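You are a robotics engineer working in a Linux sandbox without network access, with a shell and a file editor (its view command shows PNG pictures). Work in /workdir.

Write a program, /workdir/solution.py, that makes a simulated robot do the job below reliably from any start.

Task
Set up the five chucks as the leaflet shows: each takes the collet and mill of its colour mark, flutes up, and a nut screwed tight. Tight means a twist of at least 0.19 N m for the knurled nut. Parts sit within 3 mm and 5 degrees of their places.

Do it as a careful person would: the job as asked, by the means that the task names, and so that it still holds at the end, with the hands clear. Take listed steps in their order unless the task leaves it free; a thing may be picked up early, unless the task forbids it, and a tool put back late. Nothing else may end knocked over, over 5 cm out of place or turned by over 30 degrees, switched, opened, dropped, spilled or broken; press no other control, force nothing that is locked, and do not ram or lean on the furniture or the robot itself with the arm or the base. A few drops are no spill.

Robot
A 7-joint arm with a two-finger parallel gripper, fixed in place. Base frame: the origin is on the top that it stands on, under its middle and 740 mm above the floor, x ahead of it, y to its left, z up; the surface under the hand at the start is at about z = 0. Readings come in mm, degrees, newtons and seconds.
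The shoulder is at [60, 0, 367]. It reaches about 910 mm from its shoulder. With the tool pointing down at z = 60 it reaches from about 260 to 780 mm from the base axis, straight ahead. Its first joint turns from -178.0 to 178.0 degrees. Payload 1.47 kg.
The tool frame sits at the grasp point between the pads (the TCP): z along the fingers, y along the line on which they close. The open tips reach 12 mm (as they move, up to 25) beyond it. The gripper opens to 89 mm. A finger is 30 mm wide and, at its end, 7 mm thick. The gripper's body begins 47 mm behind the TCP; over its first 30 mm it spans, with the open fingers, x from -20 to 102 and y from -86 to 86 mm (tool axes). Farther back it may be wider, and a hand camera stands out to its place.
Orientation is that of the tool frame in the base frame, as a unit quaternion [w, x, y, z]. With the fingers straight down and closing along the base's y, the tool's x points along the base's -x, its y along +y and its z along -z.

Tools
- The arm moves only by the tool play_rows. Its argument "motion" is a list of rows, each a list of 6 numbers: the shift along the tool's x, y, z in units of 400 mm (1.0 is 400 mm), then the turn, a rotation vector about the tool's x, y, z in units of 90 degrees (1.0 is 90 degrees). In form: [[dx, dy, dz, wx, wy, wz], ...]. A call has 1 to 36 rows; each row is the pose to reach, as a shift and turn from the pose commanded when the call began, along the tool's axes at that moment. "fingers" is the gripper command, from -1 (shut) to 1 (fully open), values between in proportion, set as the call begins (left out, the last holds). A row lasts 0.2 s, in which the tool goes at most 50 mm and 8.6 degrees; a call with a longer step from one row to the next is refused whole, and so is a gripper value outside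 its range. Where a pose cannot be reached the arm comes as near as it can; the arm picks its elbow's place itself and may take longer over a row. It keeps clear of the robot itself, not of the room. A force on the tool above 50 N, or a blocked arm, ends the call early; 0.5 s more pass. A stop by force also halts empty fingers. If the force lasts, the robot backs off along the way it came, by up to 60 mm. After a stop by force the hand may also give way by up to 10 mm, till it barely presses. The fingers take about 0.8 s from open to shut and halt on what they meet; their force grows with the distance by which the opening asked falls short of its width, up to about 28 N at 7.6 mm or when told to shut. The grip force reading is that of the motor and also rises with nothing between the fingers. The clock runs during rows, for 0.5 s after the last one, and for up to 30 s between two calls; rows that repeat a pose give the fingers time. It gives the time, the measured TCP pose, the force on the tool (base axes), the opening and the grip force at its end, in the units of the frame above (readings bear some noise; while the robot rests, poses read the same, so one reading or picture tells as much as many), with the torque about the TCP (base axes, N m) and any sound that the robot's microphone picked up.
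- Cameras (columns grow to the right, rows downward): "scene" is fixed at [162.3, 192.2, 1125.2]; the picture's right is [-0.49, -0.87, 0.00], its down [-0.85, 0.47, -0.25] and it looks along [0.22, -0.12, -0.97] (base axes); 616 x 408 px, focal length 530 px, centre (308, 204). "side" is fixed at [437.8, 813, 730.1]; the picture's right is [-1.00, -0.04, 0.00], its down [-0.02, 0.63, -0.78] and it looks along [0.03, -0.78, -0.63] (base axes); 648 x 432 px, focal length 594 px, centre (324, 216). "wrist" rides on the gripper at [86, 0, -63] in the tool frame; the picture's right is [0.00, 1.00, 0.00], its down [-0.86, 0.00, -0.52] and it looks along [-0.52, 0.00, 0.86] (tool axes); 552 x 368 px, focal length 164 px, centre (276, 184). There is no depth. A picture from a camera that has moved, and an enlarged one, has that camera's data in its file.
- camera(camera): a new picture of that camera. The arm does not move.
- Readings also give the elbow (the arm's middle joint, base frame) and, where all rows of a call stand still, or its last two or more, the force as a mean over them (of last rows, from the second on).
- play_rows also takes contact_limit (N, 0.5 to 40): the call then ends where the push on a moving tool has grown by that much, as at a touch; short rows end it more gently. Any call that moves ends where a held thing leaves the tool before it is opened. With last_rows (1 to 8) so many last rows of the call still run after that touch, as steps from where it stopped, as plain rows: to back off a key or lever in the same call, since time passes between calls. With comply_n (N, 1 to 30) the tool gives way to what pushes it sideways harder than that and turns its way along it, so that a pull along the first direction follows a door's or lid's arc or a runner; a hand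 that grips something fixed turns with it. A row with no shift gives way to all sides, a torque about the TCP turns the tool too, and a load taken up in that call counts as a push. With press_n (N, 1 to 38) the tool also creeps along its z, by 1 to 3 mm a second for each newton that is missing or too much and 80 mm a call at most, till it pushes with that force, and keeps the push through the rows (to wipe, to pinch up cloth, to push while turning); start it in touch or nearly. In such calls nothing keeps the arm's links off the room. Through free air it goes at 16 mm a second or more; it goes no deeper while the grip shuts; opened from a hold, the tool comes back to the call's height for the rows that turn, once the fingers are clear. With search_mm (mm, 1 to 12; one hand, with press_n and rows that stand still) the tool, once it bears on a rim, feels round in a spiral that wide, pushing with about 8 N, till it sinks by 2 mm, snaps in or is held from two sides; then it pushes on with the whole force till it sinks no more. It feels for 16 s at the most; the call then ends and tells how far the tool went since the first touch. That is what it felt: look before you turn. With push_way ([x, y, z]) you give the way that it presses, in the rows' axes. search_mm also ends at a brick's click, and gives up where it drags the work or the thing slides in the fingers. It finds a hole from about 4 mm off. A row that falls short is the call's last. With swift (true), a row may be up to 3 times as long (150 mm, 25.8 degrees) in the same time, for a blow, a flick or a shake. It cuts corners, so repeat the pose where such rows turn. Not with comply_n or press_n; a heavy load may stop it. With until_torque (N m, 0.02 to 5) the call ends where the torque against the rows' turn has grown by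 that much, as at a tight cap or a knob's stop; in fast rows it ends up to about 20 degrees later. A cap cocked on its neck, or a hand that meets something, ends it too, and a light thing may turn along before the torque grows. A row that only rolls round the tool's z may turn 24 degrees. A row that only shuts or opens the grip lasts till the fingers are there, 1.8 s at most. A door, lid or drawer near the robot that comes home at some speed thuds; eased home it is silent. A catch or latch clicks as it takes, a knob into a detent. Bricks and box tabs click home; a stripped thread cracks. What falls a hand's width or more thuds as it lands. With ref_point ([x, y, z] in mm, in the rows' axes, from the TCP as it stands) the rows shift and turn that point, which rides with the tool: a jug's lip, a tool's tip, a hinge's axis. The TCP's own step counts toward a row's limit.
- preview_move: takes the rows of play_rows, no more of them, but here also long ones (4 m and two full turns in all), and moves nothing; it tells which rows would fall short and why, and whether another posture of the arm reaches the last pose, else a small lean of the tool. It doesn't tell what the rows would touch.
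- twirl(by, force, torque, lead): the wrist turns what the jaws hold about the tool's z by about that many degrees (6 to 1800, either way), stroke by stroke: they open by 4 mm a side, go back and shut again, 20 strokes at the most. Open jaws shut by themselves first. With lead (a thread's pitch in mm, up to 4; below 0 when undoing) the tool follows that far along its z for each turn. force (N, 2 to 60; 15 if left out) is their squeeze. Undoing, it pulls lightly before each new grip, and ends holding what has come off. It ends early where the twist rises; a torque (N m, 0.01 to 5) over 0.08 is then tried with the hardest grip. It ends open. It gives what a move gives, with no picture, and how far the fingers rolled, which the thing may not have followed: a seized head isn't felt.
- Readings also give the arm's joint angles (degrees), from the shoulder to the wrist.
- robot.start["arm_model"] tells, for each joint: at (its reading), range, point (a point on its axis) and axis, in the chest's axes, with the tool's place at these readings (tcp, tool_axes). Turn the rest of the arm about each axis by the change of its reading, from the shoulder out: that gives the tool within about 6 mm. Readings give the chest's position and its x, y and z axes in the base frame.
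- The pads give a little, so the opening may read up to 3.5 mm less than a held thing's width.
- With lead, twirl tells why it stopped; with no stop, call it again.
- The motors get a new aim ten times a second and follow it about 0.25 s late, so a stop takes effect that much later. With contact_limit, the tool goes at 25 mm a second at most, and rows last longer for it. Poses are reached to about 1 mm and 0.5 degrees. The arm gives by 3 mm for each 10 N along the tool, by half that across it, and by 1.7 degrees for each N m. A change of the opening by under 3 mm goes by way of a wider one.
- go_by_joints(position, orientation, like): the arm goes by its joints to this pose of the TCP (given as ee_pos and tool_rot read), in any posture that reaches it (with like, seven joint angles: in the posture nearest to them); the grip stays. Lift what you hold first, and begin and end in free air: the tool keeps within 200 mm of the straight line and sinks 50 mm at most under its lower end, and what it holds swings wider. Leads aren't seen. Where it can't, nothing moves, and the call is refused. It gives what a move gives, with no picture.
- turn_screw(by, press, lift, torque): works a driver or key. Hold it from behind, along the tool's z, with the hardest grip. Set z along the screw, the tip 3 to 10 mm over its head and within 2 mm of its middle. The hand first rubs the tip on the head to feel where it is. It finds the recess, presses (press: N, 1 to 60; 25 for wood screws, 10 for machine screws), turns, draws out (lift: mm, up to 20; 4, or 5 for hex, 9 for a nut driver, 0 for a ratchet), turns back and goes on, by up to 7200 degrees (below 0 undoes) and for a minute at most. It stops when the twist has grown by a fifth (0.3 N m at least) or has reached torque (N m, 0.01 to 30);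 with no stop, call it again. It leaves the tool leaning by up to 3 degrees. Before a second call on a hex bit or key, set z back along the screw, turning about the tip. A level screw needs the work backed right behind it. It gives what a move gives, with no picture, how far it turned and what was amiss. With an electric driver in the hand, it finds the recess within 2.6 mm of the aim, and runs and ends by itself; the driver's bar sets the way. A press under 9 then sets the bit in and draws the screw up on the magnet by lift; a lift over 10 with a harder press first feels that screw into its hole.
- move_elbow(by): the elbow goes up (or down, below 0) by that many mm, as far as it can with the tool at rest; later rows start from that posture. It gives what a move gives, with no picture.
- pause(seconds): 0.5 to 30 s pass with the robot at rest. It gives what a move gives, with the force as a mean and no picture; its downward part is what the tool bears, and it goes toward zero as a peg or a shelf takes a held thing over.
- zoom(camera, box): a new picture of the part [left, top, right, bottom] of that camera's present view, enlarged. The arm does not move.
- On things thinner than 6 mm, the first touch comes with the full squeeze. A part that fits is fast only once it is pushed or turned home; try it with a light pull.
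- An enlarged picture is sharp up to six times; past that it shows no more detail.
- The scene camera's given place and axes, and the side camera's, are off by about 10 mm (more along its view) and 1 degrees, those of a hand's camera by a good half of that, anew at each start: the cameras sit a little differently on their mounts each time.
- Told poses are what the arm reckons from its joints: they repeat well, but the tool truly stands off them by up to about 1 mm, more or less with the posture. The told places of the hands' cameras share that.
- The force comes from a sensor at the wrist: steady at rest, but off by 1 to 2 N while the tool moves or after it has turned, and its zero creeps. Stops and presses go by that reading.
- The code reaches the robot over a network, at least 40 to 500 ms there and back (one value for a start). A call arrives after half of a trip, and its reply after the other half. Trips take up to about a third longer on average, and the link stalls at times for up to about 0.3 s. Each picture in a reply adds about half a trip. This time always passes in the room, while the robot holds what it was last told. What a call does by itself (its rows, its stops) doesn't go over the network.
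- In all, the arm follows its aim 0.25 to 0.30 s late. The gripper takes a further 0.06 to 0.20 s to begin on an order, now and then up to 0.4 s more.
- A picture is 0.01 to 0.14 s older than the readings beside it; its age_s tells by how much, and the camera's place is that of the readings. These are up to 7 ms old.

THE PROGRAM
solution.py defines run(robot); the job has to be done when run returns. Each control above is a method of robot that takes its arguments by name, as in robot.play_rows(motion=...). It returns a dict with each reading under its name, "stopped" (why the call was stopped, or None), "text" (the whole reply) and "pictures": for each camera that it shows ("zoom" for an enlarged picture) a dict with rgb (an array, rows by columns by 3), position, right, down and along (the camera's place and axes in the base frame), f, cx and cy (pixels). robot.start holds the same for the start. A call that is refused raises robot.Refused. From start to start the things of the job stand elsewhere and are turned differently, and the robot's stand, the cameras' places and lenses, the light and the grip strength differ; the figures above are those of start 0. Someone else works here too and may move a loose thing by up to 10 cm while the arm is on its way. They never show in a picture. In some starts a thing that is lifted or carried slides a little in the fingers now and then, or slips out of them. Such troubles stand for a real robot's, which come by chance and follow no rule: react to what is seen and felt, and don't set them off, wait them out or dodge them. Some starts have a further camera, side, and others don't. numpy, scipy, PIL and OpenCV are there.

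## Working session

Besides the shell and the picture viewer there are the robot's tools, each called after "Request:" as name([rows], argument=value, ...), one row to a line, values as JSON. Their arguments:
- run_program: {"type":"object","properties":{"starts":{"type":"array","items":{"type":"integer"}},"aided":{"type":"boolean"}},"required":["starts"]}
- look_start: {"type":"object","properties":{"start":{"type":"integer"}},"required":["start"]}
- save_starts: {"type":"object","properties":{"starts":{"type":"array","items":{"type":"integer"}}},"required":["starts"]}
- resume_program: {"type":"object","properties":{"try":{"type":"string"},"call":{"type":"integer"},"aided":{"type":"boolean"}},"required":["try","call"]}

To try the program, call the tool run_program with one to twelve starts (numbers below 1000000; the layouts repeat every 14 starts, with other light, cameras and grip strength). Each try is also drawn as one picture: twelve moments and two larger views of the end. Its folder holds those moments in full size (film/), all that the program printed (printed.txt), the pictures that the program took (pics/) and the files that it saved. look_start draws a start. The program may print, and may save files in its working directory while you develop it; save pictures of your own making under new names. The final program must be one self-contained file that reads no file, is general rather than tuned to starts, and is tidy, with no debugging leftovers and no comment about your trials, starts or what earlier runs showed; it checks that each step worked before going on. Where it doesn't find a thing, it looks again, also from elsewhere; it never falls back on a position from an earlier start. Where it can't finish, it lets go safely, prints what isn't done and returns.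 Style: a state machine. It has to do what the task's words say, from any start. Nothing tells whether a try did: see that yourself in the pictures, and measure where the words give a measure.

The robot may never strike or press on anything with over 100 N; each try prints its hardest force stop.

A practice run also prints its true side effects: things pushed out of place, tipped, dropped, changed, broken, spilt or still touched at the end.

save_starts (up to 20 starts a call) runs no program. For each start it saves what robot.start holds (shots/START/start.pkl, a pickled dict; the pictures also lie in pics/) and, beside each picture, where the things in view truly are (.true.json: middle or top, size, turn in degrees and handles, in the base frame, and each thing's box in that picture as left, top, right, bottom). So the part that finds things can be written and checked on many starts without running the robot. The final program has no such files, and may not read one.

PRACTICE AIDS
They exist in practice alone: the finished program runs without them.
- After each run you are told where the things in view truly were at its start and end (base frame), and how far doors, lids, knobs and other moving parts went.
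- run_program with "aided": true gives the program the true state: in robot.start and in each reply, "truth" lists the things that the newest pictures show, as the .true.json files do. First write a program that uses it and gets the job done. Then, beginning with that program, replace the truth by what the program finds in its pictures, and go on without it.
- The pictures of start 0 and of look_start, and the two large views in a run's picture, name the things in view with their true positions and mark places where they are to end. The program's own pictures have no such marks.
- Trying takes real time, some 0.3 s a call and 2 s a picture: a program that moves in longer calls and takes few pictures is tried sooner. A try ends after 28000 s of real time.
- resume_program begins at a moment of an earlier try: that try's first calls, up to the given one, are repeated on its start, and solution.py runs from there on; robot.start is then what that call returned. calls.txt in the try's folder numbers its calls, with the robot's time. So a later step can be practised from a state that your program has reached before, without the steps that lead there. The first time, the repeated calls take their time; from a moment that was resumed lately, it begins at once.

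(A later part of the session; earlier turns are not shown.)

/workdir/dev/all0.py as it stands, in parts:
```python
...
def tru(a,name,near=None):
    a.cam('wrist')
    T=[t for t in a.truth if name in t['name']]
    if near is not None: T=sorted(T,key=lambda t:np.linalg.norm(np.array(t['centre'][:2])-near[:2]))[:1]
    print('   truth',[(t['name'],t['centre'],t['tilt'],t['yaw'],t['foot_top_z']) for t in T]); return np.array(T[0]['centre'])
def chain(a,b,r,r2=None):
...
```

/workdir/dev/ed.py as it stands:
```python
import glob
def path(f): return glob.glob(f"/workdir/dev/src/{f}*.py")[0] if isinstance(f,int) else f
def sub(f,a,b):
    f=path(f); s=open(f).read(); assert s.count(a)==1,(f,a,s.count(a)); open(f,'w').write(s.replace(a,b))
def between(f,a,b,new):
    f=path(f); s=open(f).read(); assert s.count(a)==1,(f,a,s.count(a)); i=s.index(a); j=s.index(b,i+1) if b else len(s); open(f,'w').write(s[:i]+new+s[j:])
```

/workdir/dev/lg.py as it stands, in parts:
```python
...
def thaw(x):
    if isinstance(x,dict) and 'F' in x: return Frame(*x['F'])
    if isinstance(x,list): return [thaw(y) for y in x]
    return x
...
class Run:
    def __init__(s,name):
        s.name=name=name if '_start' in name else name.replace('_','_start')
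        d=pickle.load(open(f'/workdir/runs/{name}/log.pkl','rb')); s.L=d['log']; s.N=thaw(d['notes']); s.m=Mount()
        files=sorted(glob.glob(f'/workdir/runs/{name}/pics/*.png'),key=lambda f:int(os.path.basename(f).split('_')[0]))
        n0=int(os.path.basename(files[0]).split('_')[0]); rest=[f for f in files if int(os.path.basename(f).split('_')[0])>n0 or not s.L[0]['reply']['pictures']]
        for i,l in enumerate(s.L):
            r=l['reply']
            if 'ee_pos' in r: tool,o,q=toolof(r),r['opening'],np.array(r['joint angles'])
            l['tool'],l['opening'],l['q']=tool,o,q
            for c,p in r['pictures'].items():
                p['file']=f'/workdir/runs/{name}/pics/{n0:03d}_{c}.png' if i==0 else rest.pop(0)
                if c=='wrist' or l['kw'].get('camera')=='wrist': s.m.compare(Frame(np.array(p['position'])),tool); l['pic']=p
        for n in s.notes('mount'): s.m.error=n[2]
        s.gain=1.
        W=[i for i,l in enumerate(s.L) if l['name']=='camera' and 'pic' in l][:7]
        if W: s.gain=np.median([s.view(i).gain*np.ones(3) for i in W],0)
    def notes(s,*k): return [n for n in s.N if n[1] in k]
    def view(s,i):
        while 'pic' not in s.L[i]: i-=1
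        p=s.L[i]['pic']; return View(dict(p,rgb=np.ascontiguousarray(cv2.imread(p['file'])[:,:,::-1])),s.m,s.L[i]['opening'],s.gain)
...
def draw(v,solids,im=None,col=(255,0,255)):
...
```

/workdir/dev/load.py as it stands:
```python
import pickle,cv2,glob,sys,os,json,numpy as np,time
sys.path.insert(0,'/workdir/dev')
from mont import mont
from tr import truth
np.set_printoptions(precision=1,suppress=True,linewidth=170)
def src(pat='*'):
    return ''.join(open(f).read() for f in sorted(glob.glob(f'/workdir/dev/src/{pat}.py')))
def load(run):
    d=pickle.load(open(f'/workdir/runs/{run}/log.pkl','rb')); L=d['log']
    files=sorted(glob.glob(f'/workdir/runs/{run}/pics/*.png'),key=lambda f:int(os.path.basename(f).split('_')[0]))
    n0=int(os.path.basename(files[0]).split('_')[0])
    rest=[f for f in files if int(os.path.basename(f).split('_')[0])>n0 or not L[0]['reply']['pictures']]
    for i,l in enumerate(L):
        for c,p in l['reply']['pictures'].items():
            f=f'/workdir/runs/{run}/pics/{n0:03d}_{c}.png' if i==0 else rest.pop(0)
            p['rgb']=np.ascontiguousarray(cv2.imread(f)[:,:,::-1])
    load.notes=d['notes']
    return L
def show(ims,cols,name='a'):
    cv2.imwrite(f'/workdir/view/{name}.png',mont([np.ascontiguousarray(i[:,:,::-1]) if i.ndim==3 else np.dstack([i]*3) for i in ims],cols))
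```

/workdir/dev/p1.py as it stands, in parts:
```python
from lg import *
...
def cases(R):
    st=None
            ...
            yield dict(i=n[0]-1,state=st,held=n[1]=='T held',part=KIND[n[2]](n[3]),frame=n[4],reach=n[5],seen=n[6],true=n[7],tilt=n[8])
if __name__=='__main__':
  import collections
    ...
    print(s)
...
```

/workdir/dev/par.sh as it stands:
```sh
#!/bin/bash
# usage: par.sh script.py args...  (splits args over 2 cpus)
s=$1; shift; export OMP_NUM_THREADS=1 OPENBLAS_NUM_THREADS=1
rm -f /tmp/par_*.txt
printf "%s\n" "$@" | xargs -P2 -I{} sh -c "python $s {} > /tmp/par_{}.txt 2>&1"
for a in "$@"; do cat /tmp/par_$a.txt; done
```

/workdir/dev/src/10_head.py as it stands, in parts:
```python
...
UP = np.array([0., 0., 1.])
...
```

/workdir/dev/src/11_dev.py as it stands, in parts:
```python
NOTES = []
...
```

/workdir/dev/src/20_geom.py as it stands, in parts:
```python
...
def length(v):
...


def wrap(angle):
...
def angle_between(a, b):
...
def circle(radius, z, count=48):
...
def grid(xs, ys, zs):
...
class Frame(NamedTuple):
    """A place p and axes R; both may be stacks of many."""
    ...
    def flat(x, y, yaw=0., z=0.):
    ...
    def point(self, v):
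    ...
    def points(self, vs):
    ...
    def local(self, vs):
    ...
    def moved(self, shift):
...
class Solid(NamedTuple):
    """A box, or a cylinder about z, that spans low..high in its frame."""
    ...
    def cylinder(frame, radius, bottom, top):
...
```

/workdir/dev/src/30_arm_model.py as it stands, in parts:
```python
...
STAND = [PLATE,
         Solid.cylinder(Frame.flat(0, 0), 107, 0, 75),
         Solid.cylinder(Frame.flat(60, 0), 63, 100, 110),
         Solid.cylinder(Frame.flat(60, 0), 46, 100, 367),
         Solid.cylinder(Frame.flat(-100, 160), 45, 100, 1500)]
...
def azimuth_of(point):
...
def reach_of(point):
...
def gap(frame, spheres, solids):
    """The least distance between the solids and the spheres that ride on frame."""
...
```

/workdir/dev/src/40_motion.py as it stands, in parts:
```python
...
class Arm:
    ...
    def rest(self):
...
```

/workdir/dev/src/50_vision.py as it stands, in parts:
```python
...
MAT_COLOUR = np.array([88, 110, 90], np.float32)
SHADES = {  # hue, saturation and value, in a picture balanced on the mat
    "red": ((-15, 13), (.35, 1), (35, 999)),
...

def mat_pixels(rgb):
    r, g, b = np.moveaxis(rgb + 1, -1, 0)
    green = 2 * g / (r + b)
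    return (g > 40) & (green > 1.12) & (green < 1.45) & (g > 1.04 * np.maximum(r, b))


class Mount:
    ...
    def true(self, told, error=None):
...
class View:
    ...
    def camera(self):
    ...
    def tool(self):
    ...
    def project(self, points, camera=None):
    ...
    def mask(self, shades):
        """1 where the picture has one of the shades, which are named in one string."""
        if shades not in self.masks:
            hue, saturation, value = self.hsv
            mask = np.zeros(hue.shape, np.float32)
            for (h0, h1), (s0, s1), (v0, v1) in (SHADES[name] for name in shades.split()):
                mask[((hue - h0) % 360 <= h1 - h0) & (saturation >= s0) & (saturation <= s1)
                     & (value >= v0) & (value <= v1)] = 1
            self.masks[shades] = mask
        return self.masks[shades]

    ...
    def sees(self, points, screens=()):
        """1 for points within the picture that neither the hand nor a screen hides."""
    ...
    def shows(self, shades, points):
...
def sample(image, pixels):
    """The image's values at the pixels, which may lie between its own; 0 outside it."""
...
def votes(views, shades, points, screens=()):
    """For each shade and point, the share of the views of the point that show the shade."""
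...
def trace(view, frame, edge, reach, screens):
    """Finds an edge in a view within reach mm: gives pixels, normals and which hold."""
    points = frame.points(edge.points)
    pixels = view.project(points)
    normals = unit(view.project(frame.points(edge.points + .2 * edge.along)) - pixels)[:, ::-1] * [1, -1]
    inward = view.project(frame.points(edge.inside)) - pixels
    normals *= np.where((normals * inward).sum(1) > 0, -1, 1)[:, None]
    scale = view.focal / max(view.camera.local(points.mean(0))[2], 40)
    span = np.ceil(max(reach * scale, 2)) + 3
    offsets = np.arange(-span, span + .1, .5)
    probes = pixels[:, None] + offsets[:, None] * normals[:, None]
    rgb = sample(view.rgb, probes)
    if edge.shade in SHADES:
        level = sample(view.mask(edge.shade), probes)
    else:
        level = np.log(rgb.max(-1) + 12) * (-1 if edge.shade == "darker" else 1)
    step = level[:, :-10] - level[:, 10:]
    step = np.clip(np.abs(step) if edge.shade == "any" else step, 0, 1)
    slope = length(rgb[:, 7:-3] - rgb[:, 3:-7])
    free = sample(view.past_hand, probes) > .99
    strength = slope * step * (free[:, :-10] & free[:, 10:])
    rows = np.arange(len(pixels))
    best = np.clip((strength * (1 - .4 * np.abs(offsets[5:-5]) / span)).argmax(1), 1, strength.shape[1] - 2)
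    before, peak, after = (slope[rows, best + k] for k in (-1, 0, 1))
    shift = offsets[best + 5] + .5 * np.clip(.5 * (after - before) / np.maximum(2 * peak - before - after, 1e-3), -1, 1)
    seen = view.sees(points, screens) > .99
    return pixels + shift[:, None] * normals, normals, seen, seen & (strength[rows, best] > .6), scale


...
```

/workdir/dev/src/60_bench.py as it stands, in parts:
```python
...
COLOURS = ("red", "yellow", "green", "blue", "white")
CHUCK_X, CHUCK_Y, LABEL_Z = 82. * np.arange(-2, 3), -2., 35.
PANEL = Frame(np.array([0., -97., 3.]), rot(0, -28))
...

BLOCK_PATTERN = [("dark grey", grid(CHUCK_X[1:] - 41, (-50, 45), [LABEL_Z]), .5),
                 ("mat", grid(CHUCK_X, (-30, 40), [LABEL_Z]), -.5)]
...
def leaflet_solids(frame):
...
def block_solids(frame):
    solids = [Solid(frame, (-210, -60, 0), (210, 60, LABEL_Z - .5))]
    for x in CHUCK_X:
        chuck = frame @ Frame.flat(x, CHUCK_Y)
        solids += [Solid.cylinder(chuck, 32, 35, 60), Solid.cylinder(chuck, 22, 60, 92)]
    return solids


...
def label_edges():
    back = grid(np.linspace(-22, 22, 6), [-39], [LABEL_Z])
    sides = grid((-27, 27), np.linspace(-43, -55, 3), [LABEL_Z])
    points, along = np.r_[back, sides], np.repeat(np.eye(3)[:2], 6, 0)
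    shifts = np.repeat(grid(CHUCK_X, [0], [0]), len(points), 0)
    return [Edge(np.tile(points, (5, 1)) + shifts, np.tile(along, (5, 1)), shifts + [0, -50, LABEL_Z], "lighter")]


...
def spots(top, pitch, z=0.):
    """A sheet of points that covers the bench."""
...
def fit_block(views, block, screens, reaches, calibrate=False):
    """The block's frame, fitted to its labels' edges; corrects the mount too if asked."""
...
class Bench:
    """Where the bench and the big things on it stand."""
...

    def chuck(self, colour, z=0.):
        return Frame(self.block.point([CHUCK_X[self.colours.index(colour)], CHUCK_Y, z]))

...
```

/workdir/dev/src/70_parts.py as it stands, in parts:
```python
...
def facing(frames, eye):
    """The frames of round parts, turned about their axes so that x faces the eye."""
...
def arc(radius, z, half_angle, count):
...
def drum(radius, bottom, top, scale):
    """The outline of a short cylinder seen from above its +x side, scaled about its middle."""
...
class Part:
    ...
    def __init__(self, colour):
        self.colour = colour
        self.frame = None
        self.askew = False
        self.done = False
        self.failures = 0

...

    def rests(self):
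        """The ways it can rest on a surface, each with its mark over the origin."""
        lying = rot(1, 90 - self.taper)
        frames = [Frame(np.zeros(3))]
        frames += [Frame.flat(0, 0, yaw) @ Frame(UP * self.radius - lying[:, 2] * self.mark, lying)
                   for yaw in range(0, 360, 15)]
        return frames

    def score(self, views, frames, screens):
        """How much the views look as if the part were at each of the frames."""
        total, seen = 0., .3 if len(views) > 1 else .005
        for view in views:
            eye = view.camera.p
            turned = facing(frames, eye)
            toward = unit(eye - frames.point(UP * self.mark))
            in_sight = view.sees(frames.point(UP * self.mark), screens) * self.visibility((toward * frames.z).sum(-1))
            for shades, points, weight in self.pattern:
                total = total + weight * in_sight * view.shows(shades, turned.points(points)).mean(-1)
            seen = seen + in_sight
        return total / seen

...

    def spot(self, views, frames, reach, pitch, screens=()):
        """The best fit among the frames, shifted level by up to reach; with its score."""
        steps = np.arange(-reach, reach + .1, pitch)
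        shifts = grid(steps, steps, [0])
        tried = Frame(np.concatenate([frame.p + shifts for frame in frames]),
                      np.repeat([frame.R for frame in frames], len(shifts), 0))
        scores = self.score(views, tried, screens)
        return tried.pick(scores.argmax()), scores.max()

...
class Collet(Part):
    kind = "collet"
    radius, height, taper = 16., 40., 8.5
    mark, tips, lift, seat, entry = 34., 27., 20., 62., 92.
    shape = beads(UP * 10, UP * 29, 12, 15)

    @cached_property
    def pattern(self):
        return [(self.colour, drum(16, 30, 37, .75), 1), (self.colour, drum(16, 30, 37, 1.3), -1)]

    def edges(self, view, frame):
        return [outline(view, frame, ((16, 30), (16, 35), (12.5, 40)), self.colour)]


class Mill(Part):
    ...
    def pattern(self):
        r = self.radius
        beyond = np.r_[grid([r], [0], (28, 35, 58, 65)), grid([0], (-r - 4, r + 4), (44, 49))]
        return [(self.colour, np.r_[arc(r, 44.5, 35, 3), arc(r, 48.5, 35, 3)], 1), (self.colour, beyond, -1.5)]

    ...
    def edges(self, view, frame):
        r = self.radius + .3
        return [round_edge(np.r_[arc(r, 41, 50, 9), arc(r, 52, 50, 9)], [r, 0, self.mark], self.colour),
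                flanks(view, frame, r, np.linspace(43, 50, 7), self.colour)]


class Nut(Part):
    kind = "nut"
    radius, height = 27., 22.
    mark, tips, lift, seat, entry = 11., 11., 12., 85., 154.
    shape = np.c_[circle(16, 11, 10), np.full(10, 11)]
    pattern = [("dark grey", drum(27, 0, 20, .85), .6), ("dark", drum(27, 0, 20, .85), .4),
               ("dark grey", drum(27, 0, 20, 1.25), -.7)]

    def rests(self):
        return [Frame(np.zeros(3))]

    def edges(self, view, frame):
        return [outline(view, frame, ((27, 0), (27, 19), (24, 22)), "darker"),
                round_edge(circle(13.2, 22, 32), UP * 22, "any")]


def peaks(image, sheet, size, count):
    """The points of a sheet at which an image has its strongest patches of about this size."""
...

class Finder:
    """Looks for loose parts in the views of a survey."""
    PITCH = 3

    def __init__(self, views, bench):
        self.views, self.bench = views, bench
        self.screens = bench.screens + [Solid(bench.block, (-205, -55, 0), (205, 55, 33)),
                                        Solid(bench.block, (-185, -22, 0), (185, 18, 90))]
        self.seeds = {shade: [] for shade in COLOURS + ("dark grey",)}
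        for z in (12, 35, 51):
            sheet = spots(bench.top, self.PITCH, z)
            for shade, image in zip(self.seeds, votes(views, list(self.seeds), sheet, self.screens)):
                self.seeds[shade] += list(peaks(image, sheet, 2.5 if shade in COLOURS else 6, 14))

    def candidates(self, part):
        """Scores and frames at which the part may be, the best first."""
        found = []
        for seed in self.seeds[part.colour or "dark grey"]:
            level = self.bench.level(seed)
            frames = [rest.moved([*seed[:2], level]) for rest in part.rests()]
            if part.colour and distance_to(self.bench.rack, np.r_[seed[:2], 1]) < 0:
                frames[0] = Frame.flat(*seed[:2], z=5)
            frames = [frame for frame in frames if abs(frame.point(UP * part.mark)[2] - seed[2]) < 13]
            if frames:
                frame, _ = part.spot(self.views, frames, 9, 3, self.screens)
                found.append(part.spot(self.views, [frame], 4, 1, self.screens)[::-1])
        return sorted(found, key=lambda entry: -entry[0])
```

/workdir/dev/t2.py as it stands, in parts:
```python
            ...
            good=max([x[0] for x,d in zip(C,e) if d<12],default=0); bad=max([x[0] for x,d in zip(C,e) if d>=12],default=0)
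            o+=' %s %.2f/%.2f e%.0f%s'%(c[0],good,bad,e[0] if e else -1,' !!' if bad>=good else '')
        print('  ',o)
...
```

```bash
cd /workdir/dev && cat > p4.py <<'EOF'
from p1 import *
np.set_printoptions(precision=2)
for s in sys.argv[1:]:
    R=Run(s); m=R.m; block=R.notes('bench')[0][2]; scr=block_solids(block)[1:]+STAND[:4]+leaflet_solids(R.notes('bench')[0][3][0])[:1]
    i0=R.notes('mount')[0][0]
    cal=[R.view(i) for i,l in enumerate(R.L[:i0]) if 'pic' in l and 'calibrate' in l['stack']]
    sur=[R.view(i) for i,l in enumerate(R.L[:i0]) if l['name']=='zoom' and 'calibrate' not in l['stack']]
    near=[R.view(n[0]-1) for n in R.notes('blockview')][:5]
    print(s,'mount',m.error,'bias',np.mean(m.offsets,0),'block',block.p[:2]-R.L[0]['reply']['truth'][0]['centre'][:2],len(cal))
    for name,V,sp in (('cal',cal,[]),('cal+sur',cal+sur,[]),('+near',cal+sur+near,[]),('geom',cal+sur+near,[1,1,1e-3,1e-3]),('geom+f',cal+sur+near,[1,1,1,1e-3]),('geom+fk',cal+sur+near,[1,1,1,1])):
        obs=[(v,*trace(v,block,label_edges()[0],2,scr)) for v in V]; P=label_edges()[0].points; I=label_edges()[0].inside
        def res(x):
            f=block@Frame.flat(*x[:3]); Q=P*[1+x[9]/100,1,1]+UP*x[10]; Q=Q+x[13]*np.where(label_edges()[0].along[:,:1]>0,[0,1,0],np.sign(P-I)*[1,0,0]); o=[]
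            for v,px,n,seen,ok,sc in obs:
                c=m.true(v.told,x[3:9]).local(f.points(Q)); u=c[:,:2]/np.maximum(c[:,2:],1); u=u*(1+x[11]/100+x[12]/100*(u**2).sum(1,keepdims=True))
                o.append(((v.centre+v.focal*u-px)*n).sum(1)[ok])
            return np.concatenate(o)
        S=np.r_[10,10,3,20,20,20,2,2,2,sp or [1e-3]*4,1 if sp else 1e-3]; x0=np.r_[0,0,0,m.error,0,0,0,0,0]
        x=least_squares(lambda x:np.r_[res(x)/.3,(x-x0)/S],x0,loss='soft_l1',x_scale=S).x
        print('  ',name,x,'med %.3f'%np.median(np.abs(res(x))))
EOF
./par.sh p4.py 010_2 010_7 010_4 010_8
```

```text
010_2 mount [-5.81  3.27 -2.26  0.1  -0.05 -0.18] bias [-0.46  0.98  0.07] block [ 0.4 -1.1] 6
   cal [ 0.08  0.2  -0.25 -5.9   3.05 -2.36  0.06 -0.09  0.1  -0.   -0.   -0.    0.    0.  ] med 0.261
   cal+sur [-0.14  0.18  0.07 -5.73  3.27 -2.29  0.1  -0.06 -0.19  0.   -0.   -0.    0.    0.  ] med 0.257
   +near [-0.25  0.15  0.11 -5.48  3.48 -2.25  0.14 -0.11 -0.24  0.   -0.   -0.    0.    0.  ] med 0.259
   geom [-0.16 -0.03  0.1  -5.82  3.46 -1.62  0.14 -0.06 -0.22 -0.05 -0.61 -0.    0.    0.19] med 0.221
   geom+f [-0.16 -0.03  0.1  -5.81  3.46 -1.51  0.14 -0.06 -0.22 -0.04 -0.6  -0.05  0.    0.19] med 0.219
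   geom+fk [-0.17 -0.02  0.1  -5.79  3.48 -1.63  0.14 -0.06 -0.23 -0.04 -0.59 -0.04  0.06  0.19] med 0.218
010_7 mount [ 0.21 -3.6  16.89 -0.26  0.04 -0.1 ] bias [ 0.69 -0.85  0.02] block [ 1.39 -1.57] 6
   cal [-0.57 -0.01  0.72 -0.14 -3.48 16.95 -0.25  0.24 -0.76 -0.   -0.   -0.   -0.   -0.  ] med 0.241
   cal+sur [-0.    0.08  0.02  0.3  -3.61 16.84 -0.27  0.03 -0.11  0.   -0.    0.   -0.    0.  ] med 0.218
   +near [-0.06  0.05  0.02  0.15 -3.24 16.79 -0.21  0.05 -0.11  0.   -0.   -0.   -0.   -0.  ] med 0.246
   geom [ 0.02  0.11  0.01 -0.13 -3.32 17.41 -0.21  0.08 -0.09  0.01 -0.68  0.   -0.   -0.03] med 0.193
   geom+f [ 0.02  0.11  0.01 -0.16 -3.37 17.21 -0.22  0.09 -0.08 -0.   -0.72  0.11 -0.   -0.03] med 0.194
   geom+fk [ 0.01  0.1   0.01 -0.11 -3.41 17.34 -0.23  0.08 -0.09 -0.01 -0.71  0.1  -0.08 -0.03] med 0.188
010_4 mount [ 0.23 -8.69 -1.71 -0.23 -0.15 -0.37] bias [ 1.18 -0.66  0.12] block [ 1.52 -1.49] 6
   cal [ 0.38  0.3  -0.31 -0.04 -9.07 -1.71 -0.31 -0.15 -0.09 -0.   -0.   -0.    0.   -0.  ] med 0.256
   cal+sur [ 0.15  0.26 -0.01  0.22 -8.66 -1.6  -0.22 -0.15 -0.37  0.   -0.   -0.    0.   -0.  ] med 0.190
   +near [ 0.13  0.28 -0.03  0.06 -8.11 -1.75 -0.14 -0.12 -0.35  0.   -0.   -0.   -0.   -0.  ] med 0.235
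   geom [ 0.14  0.36 -0.01 -0.06 -8.16 -1.07 -0.13 -0.12 -0.36  0.16 -1.03 -0.   -0.   -0.1 ] med 0.152
   geom+f [ 0.14  0.37 -0.01 -0.06 -8.15 -1.02 -0.13 -0.12 -0.36  0.16 -1.03 -0.02 -0.   -0.1 ] med 0.155
   geom+fk [ 0.13  0.36  0.    0.07 -8.24 -0.91 -0.14 -0.14 -0.37  0.15 -1.02 -0.02 -0.07 -0.1 ] med 0.149
010_8 mount [ 0.34 -7.2  -5.56 -0.59 -0.64 -0.03] bias [-1.06  0.02  0.11] block [1.11 0.47] 6
   cal [-0.47  0.06  0.6   0.52 -6.93 -5.4  -0.54 -0.58 -0.61  0.   -0.   -0.    0.   -0.  ] med 0.191
   cal+sur [ 0.04  0.09  0.02  0.38 -7.21 -5.51 -0.59 -0.65 -0.04  0.   -0.   -0.    0.   -0.  ] med 0.190
   +near [ 0.18 -0.02  0.01  0.07 -6.49 -5.23 -0.47 -0.6  -0.   -0.   -0.   -0.   -0.   -0.  ] med 0.210
   geom [ 0.03  0.17  0.01  0.19 -6.98 -4.5  -0.54 -0.62 -0.02 -0.03 -0.83 -0.   -0.   -0.06] med 0.189
   geom+f [ 0.04  0.18 -0.01  0.13 -6.93 -4.17 -0.53 -0.61 -0.01 -0.   -0.77 -0.17 -0.   -0.06] med 0.187
   geom+fk [ 0.06  0.18 -0.01  0.11 -6.98 -3.92 -0.54 -0.61  0.    0.01 -0.75 -0.22 -0.14 -0.05] med 0.189
```

```bash
cd /workdir/dev && python - <<'EOF'
from ed import *
sub(60,"CHUCK_X, CHUCK_Y, LABEL_Z = 82. * np.arange(-2, 3), -2., 35.","CHUCK_X, LABEL_Z = 82. * np.arange(-2, 3), 34.2")
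sub(60,"Frame.flat(x, CHUCK_Y)","Frame.flat(x, 0)")
sub(60,"colours.index(colour)], CHUCK_Y, z]","colours.index(colour)], 0, z]")
sub(60,"(210, 60, LABEL_Z - .5))","(210, 60, 34))")
sub(60,"Solid.cylinder(chuck, 32, 35, 60)","Solid.cylinder(chuck, 32, 34, 60)")
sub(60,"[-39], [LABEL_Z]","[-37.5], [LABEL_Z]")
sub(60,"np.linspace(-43, -55, 3)","np.linspace(-42, -54, 3)")
sub('lg.py',"        s.gain=1.\n","        if os.path.exists(f'/tmp/cal_{name}.pkl'): s.m.error,s.block=thaw(pickle.load(open(f'/tmp/cal_{name}.pkl','rb')))\n        s.bias=np.mean(s.m.offsets,0); s.gain=1.\n")
EOF
cat > recal.py <<'EOF'
from p1 import *
for s in sys.argv[1:]:
    R=Run(s); block=R.notes('bench')[0][2]; scr=STAND[:4]+leaflet_solids(R.notes('bench')[0][3][0])[:1]; i0=R.notes('mount')[0][0]
    V=[R.view(i) for i,l in enumerate(R.L[:i0]) if l['name']=='zoom']
    b=fit_block(V,block,scr,(4,2,1.5),True); pickle.dump([R.m.error,dict(F=(b.p,b.R))],open(f'/tmp/cal_{R.name}.pkl','wb'))
    print(s,R.m.error,(b.p-R.bias-R.L[0]['reply']['truth'][0]['centre'])@b.R)
EOF
./par.sh recal.py 010_2 010_7 010_4 010_8 010_3 010_13
cat > p5.py <<'EOF'
from p1 import *
import collections
D=collections.defaultdict(list)
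for s in sys.argv[1:]:
    R=Run(s)
    for c in cases(R):
        p=c['part']; v=R.view(c['i']); f=facing(c['true'].moved(R.bias),v.camera.p); r=p.radius
        if length(c['true'].p-c['frame'].p)>10: continue
        hsv=cv2.cvtColor((v.rgb/v.gain*R.gain).astype(np.float32),cv2.COLOR_RGB2HSV)
        def add(k,P):
            x=sample(hsv,v.project(f.points(P))); x[:,0]=(x[:,0]+60)%360-60; D[k].append(np.median(x,0) if k[0] in 'bc' else x)
        ang=angle_between(v.camera.p-f.point(UP*46),f.z)
        if p.kind=='mill' and ang>20:
            add('band '+p.colour,arc(r,46.5,45,9))
            if c['state']!='VERIFY': add('shank '+p.colour,arc(r,33,60,9))
            add('flute '+p.colour,np.r_[arc(r,59,60,9),arc(r,65,60,9)])
        if p.kind=='collet': add('collet '+p.colour,circle(12,39,24))
        if p.kind=='nut' and not c['tilt']>3: add('nut',drum(27,0,20,.8))
        m=v.rgb[mat_pixels(v.rgb)]
        if len(m)>20000: D['mat'].append(cv2.cvtColor((m[::len(m)//50][None]/v.gain*R.gain).astype(np.float32),cv2.COLOR_RGB2HSV)[0])
for k in sorted(D):
    x=np.vstack(D[k]); P=np.percentile(x,[0,10,50,90,100] if k[0] in 'bc' else [2,10,50,90,98],axis=0); print('%-14s'%k,len(x),'H',P[:,0].round(),'S',(P[:,1]*100).round(),'V',P[:,2].round())
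EOF
python p5.py 010_2 010_7 010_4 010_8 010_3 010_13
```

```text
010_2 [-5.9  3.4 -1.6  0.1 -0.  -0.2] [ -0.9   0.7 -46.1]
010_7 [ 0.3 -3.4 17.6 -0.2  0.  -0.1] [  0.   -0.4 -46. ]
010_4 [ 0.  -8.5 -0.9 -0.2 -0.1 -0.4] [  0.5  -0.4 -46.1]
010_8 [ 0.6 -7.  -4.8 -0.5 -0.7 -0. ] [ -0.3   0.8 -46.1]
010_3 [-0.9  2.1  1.8  0.2 -0.2  0.1] [  1.   -0.8 -46.1]
010_13 [-6.   0.5 -1.1  0.8 -0.4 -0. ] [ -0.6  -0.3 -46.1]
band blue      21 H [226. 227. 230. 233. 235.] S [77. 82. 88. 93. 94.] V [ 42.  48.  70. 113. 114.]
band green     16 H [110. 112. 122. 126. 126.] S [74. 77. 84. 89. 91.] V [28. 38. 77. 85. 89.]
band red       20 H [2. 2. 3. 3. 5.] S [88. 89. 95. 97. 98.] V [ 61.  70.  90. 113. 148.]
band white     16 H [ 30.  31.  46. 179. 206.] S [ 2.  3.  9. 23. 27.] V [ 83.  85. 117. 196. 203.]
band yellow    16 H [43. 45. 48. 52. 53.] S [ 94.  95.  99. 100. 100.] V [ 58.  68. 102. 157. 179.]
collet blue    29 H [225. 226. 228. 231. 234.] S [58. 64. 74. 88. 92.] V [ 62.  83. 135. 162. 174.]
collet green   25 H [117. 121. 124. 126. 126.] S [34. 47. 63. 73. 82.] V [ 52.  74. 111. 131. 136.]
collet red     29 H [-0.  2.  2.  3.  3.] S [62. 70. 78. 86. 94.] V [ 85.  95. 140. 167. 199.]
collet white   27 H [ 24.  31.  41.  59. 143.] S [ 3.  3.  5.  8. 10.] V [ 92. 120. 174. 208. 246.]
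collet yellow  30 H [48. 49. 51. 54. 54.] S [70. 77. 85. 95. 98.] V [ 95. 110. 181. 201. 227.]
flute blue     378 H [ 13.  20.  36.  55. 231.] S [29. 49. 87. 97. 99.] V [  1.   9.  59. 105. 149.]
flute green    288 H [ 19.  24.  62. 162. 238.] S [ 3.  7. 27. 74. 84.] V [  2.  13.  42.  82. 110.]
flute red      360 H [  2.  22.  41. 122. 237.] S [ 4.  9. 41. 77. 86.] V [  2.   6.  47.  78. 114.]
flute white    288 H [ 23.  26.  81. 180. 218.] S [ 3.  7. 21. 71. 82.] V [  2.  10.  43.  84. 151.]
flute yellow   288 H [18. 25. 38. 49. 76.] S [34. 52. 86. 95. 98.] V [  2.   9.  51.  92. 119.]
mat            16414 H [108. 118. 127. 132. 136.] S [17. 19. 21. 27. 31.] V [ 33.  49.  89. 117. 131.]
nut            1536 H [-53. -17. 146. 254. 285.] S [ 1.  2.  8. 24. 36.] V [  6.   9.  22.  69. 109.]
shank blue     144 H [17. 20. 23. 56. 78.] S [21. 74. 95. 98. 99.] V [35. 39. 49. 84. 99.]
shank green    108 H [ 15.  18.  26. 147. 215.] S [ 6. 14. 77. 86. 89.] V [11. 15. 34. 73. 79.]
shank red      135 H [ 18.  20.  26. 133. 181.] S [ 5. 12. 77. 85. 89.] V [13. 20. 35. 61. 76.]
shank white    108 H [ 18.  20.  25. 172. 213.] S [ 4.  9. 76. 84. 88.] V [12. 19. 35. 67. 80.]
shank yellow   108 H [17. 17. 21. 52. 64.] S [ 28.  68.  94.  99. 100.] V [29. 32. 48. 78. 99.]
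```

```bash
cd /workdir/dev && python - <<'EOF'
from ed import *
between(50,"SHADES = {","\n\ndef mat_pixels",'''ANY = (-2, -1, 998, 999)
# In a picture balanced on the mat: the hue, how far from it a shade is full and where it
# has faded, then saturation and value, each as: begins, full, still full, faded.
SHADES = {
    "red": (0, 9, 16, (.3, .5, 2, 3), (20, 40, 998, 999)),
    "yellow": (52, 8, 16, (.3, .5, 2, 3), (25, 150, 998, 999)),
    "green": (119, 15, 25, (.29, .44, 2, 3), (14, 28, 998, 999)),
    "blue": (228, 14, 24, (.3, .5, 2, 3), (20, 40, 998, 999)),
    "white": (0, 180, 181, (-2, -1, .13, .17), (115, 140, 998, 999)),
    "pale": (0, 180, 181, (-2, -1, .1, .15), (55, 150, 998, 999)),
    "cream": (38, 15, 25, (-2, -1, .27, .35), (55, 150, 998, 999)),
    "wood": (25, 9, 12, (.2, .3, 2, 3), (20, 30, 998, 999)),
    "mat": (126, 25, 38, (.1, .15, .33, .41), (24, 36, 998, 999)),
    "black": (0, 180, 181, ANY, (-2, -1, 22, 36)),
    "grey": (0, 180, 181, (-2, -1, .1, .16), (-2, -1, 110, 140)),
    "slate": (245, 60, 80, (-2, -1, .3, .4), (-2, -1, 70, 100)),
}
DARK = "black grey slate"
''')
between(50,'        """1 where the picture has one of the shades',"            self.masks[shades] = mask",'''        """How fully each pixel has one of the shades, which are named in one string."""
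        if shades not in self.masks:
            hue, saturation, value = self.hsv
            mask = np.zeros(hue.shape, np.float32)
            for middle, full, faded, saturations, values in (SHADES[name] for name in shades.split()):
                share = (np.interp(np.abs(wrap(hue - middle)), (full, faded), (1, 0))
                         * np.interp(saturation, saturations, (0, 1, 1, 0)) * np.interp(value, values, (0, 1, 1, 0)))
                np.maximum(mask, share, out=mask)
''')
between(50,"    if edge.shade in SHADES:","    step = level",'''    if edge.shade in ("lighter", "darker", "any"):
        level = np.log(rgb.max(-1) + 12) * (-1 if edge.shade == "darker" else 1)
    else:
        level = sample(view.mask(edge.shade), probes)
''')
sub(60,'("dark grey", grid','(DARK, grid')
between(70,"    def score(self, views, frames, screens):","    def spot(",'''    def score(self, views, frames, screens=(), pattern=None):
        """How much the views look as if the part were at each of the frames.

        A pattern is the points that have the part's shade, and those round them that do not.
        """
        total, seen = 0., .25 if len(views) > 1 else .002
        for view in views:
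            turned, mark = facing(frames, view.camera.p), frames.point(UP * self.mark)
            toward = view.camera.p - mark
            size = self.mark_size(angle_between(toward, frames.z)) * view.focal / length(toward)
            weight = view.sees(mark, screens) * np.minimum(size / 12, 1) ** 2
            within, around = (view.shows(self.shade, turned.points(points)).mean(-1) for points in pattern or self.pattern)
            total = total + weight * (within - around) / (.7 * within + .3)
            seen = seen + weight
        return total / seen

    def mark_size(self, slant):
        """How large what the camera goes by looks from this far off the axis."""
        return 2 * self.radius

''')
sub(70,"        self.frame = None\n",'        self.shade = DARK if self.kind == "nut" else "pale cream" if colour == "white" else colour\n        self.frame = None\n')
between(70,"""    @cached_property
    def pattern(self):
        return [(self.colour, drum""","    def edges(","    pattern = drum(16, 30, 37, .8), drum(16, 30, 37, 1.25)\n\n")
sub(70,"12, 15)\n\n    pattern","12, 15)\n    pattern")
sub(70,"(12.5, 40)), self.colour)","(12.5, 40)), self.shade)")
between(70,"        return [(self.colour, np.r_[arc(r, 44.5","    def edges(",'''        return np.r_[arc(r, 44, 45, 3), arc(r, 49, 45, 3)], beyond

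    def mark_size(self, slant):
        return np.minimum(2 * self.radius, 11 * np.sin(np.radians(slant)))

''')
sub(70,"self.mark], self.colour)","self.mark], self.shade)")
sub(70,"50, 7), self.colour)","50, 7), self.shade)")
between(70,'    pattern = [("dark grey"',"\n    def rests(self):\n        return [Frame","    pattern = drum(27, 0, 20, .87), drum(27, 0, 20, 1.17)\n")
between(70,"class Finder:",None,'''class Finder:
    """Looks for loose parts in the views of a survey."""

    def __init__(self, views, bench):
        self.views, self.bench = views, bench
        self.screens = bench.screens + [Solid(bench.block, (-205, -55, 0), (205, 55, 33)),
                                        Solid(bench.block, (-185, -20, 0), (185, 20, 90))]
        self.seeds = {}

    def places(self, part):
        """Where the views agree that there is something of the part's shade."""
        if part.shade not in self.seeds:
            self.seeds[part.shade] = []
            for z in (12, 35, 51):
                sheet = spots(self.bench.top, 3, z)
                image = votes(self.views, [part.shade], sheet, self.screens)[0]
                self.seeds[part.shade] += list(peaks(image, sheet, 6 if part.kind == "nut" else 2.5, 20))
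        return self.seeds[part.shade] + [hole + UP * part.mark for hole in self.bench.holes()]

    def candidates(self, part):
        """Scores and frames at which the part may be, the best first."""
        found, fixtures = [], block_solids(self.bench.block) + self.bench.leaflet[:1] + STAND
        for seed in self.places(part):
            frames = [rest.moved([*seed[:2], self.bench.level(seed)]) for rest in part.rests()]
            if part.kind != "nut" and any(length(hole - seed * [1, 1, 0]) < 10 for hole in self.bench.holes()):
                frames[0] = Frame.flat(*seed[:2], z=5)
            frames = [frame for frame in frames if abs(frame.point(UP * part.mark)[2] - seed[2]) < 13]
            if frames:
                frame, _ = part.spot(self.views, frames, 6, 3, self.screens)
                frame, score = part.spot(self.views, [frame], 4, 1, self.screens)
                if gap(frame, part.shape, fixtures) > -4:
                    found.append((score, frame))
        return sorted(found, key=lambda entry: -entry[0])


''')
sub(60,"    def chuck(self,",'''    def holes(self):
        """The floors of the rack's holes."""
        return [hole for rack in self.rack[:1] for hole in rack.frame.points(grid(56 * np.arange(-2, 3), (-40, 40), [5]))]

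    def chuck(self,''')
EOF
cat > f1.py <<'EOF'
from p1 import *
def survey(R,k=0):
    i1=R.notes('bench')[k][0]; i0=max([n[0] for n in R.notes('state') if n[2]=='SURVEY' and n[0]<i1])
    W=[R.view(i) for i in range(i0,i1) if R.L[i]['name']=='camera']; V=[R.view(i) for i in range(i0,i1) if R.L[i]['name']=='zoom']
    T=[]
    for l in R.L[(i0 if k else 0):i1]:
        for t in l['reply'].get('truth',[]): T=[u for u in T if u['name']!=t['name'] or 'nut' in u['name'] and length(np.subtract(u['centre'],t['centre']))>20]+[t]
    return W,V,T
if __name__=='__main__':
  for s in sys.argv[1:]:
    R=Run(s); W,V,T=survey(R); t=[time.time()]; B=Bench(W,V); t.append(time.time()); F=Finder(V,B)
    print('==',s,len(V),[n[2:] for n in NOTES if n[1] in('fixture',)],'holes',[B.rack[0].frame.local(x['centre']+R.bias)[:2].round().tolist() for x in T if x['foot_top_z'][0]==5][:7])
    for K in (Collet,Mill):
        o=''
        for c in COLOURS:
            p=K(c); C=F.candidates(p); tt=[x for x in T if c in x['name'] and p.kind in x['name']]
            if not tt: o+=' unseen'; continue
            e=[length(f.point(UP*p.height/2)-tt[0]['centre']-R.bias) for _,f in C]
            good=max([x[0] for x,d in zip(C,e) if d<8],default=0); bad=max([(x[0],x[1].p.round().tolist(),x[1].z[2]>.9) for x,d in zip(C,e) if d>=8],default=(0,0))
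            o+=' %s %.2f/%.2f e%.0f%s'%(c[0],good,bad[0],e[0] if e else -1,' !!'+str(bad[1:]) if bad[0]>=good-.1 else '')
        print('  ',o)
    C=F.candidates(Nut('red')); N=np.array([x['centre'] for x in T if 'nut' in x['name']])+R.bias; K=[]
    for sc,f in C:
        if all(length(f.p-g.p)>40 for _,g in K): K.append((sc,f))
    t.append(time.time())
    print('   ',' '.join('%.2f e%.0f'%(sc,length(N[:,:2]-f.p[:2]).min()) for sc,f in K[:7]),K[5][1].p,np.diff(t))
EOF
./par.sh f1.py 010_2 010_7 010_4 010_8 010_3 010_13
```

```text
== 010_2 16 [(np.float32(0.64),), (np.float32(0.75),), (np.float32(0.68),)] holes [[107.0, -37.0], [-116.0, -34.0], [-5.0, -36.0], [52.0, -37.0], [-60.0, -35.0]]
    r 0.96/0.56 e1 y 0.98/0.49 e2 g 0.93/0.59 e1 b 0.95/0.51 e2 w 0.85/0.62 e0
    r 0.82/0.75 e3 !!([531.0, -151.0, 40.0], np.False_) y 0.81/0.46 e2 g 0.82/0.57 e1 b 0.76/0.77 e465 !!([232.0, -211.0, 39.0], np.False_) w 0.82/0.55 e4
    0.93 e2 0.83 e5 0.81 e3 0.79 e1 0.70 e2 0.35 e285 0.31 e642 [ 493.1 -282.7   34. ] [ 8.5 37.3]
== 010_7 16 [(np.float32(0.63),), (np.float32(0.79),), (np.float32(0.74),)] holes [[113.0, -38.0], [-112.0, -40.0], [0.0, -39.0], [57.0, -39.0], [-55.0, -39.0]]
    r 0.94/0.66 e0 y 0.92/0.54 e1 g 0.95/0.46 e0 b 0.95/0.59 e0 w 0.91/0.55 e2
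    r 0.85/0.67 e2 y 0.82/0.56 e1 g 0.84/0.61 e2 b 0.83/0.73 e2 w 0.86/0.61 e2
    0.93 e0 0.88 e3 0.86 e1 0.85 e1 0.35 e87 0.35 e20 0.35 e94 [ 389.2 -330.2    0. ] [ 9.4 36.8]
== 010_4 16 [(np.float32(0.63),), (np.float32(0.79),), (np.float32(0.77),)] holes [[112.0, -40.0], [-113.0, -42.0], [-1.0, -41.0], [56.0, -41.0], [-56.0, -42.0]]
    r 0.97/0.53 e1 y 0.87/0.60 e2 g 0.80/0.61 e2 b 0.94/0.56 e3 w 0.92/0.56 e1
    r 0.85/0.48 e1 y 0.84/0.55 e0 g 0.84/0.67 e1 b 0.82/0.73 e1 !!([363.0, 36.0, 39.0], np.False_) w 0.85/0.60 e1
    0.96 e1 0.89 e1 0.81 e2 0.74 e3 0.70 e2 0.41 e591 0.39 e337 [979.9  15.9   0. ] [10.3 36.3]
== 010_8 16 [(np.float32(0.62),), (np.float32(0.77),), (np.float32(0.69),)] holes [[-115.0, 37.0], [110.0, 38.0], [-2.0, 38.0], [-59.0, 38.0], [54.0, 38.0]]
    r 0.97/0.46 e2 y 0.96/0.55 e1 g 0.85/0.47 e3 b 0.94/0.64 e2 w 0.95/0.52 e0
    r 0.82/0.55 e1 y 0.76/0.52 e1 g 0.76/0.62 e1 b 0.64/0.72 e430 !!([153.0, -416.0, 39.0], np.False_) w 0.77/0.62 e0
    0.91 e3 0.89 e2 0.85 e3 0.78 e1 0.74 e3 0.29 e161 0.29 e237 [ 296. -456.   34.] [ 8.8 41.7]
== 010_3 16 [(np.float32(0.61),), (np.float32(0.77),), (np.float32(0.77),)] holes [[110.0, -39.0], [-115.0, -37.0], [-2.0, -38.0], [54.0, -39.0], [-58.0, -38.0]]
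    r 0.92/0.60 e2 y 0.96/0.55 e1 g 0.94/0.58 e1 b 0.80/0.80 e4 !!([855.0, -73.0, 11.0], np.False_) w 0.89/0.58 e1
    r 0.84/0.65 e2 y 0.83/0.55 e1 g 0.84/0.62 e2 b 0.78/0.68 e1 !!([264.0, 22.0, 39.0], np.False_) w 0.85/0.52 e1
    0.97 e3 0.97 e3 0.93 e1 0.85 e3 0.79 e2 0.34 e292 0.33 e338 [-103.5 -346.5    0. ] [10.1 39.4]
== 010_13 18 [(np.float32(0.64),), (np.float32(0.78),), (np.float32(0.52),)] holes [[110.0, -40.0], [-114.0, -41.0], [-2.0, -41.0], [54.0, -40.0], [-58.0, -41.0]]
    r 0.94/0.52 e3 y 0.88/0.53 e2 g 0.93/0.54 e1 b 0.89/0.68 e0 w 0.80/0.80 e28 !!([663.0, -585.0, 11.0], np.False_)
    r 0.85/0.60 e2 y 0.83/0.55 e3 g 0.85/0.58 e3 b 0.82/0.41 e3 w 0.86/0.62 e3
    0.83 e2 0.79 e3 0.69 e4 0.69 e3 0.66 e2 0.42 e223 0.38 e759 [ 234. -455.    6.] [11.5 40.7]
```

```bash
cd /workdir/dev && python - <<'EOF'
from f1 import *
R=Run('010_7'); W,V,T=survey(R); P=[Solid.cylinder(Frame(np.array(t['centre'])),27,-11,11) for t in T if 'nut' in t['name']]
print([ (round(azimuth_of(v.tool.p)),round(reach_of(v.tool.p))) for v in W])
show([cv2.resize(draw(v,P),None,fx=.75,fy=.75,interpolation=cv2.INTER_AREA) for v in W+V[:16]],4)
EOF
```

```text
[(-20, 440), (-50, 465), (10, 442), (40, 440)]
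```

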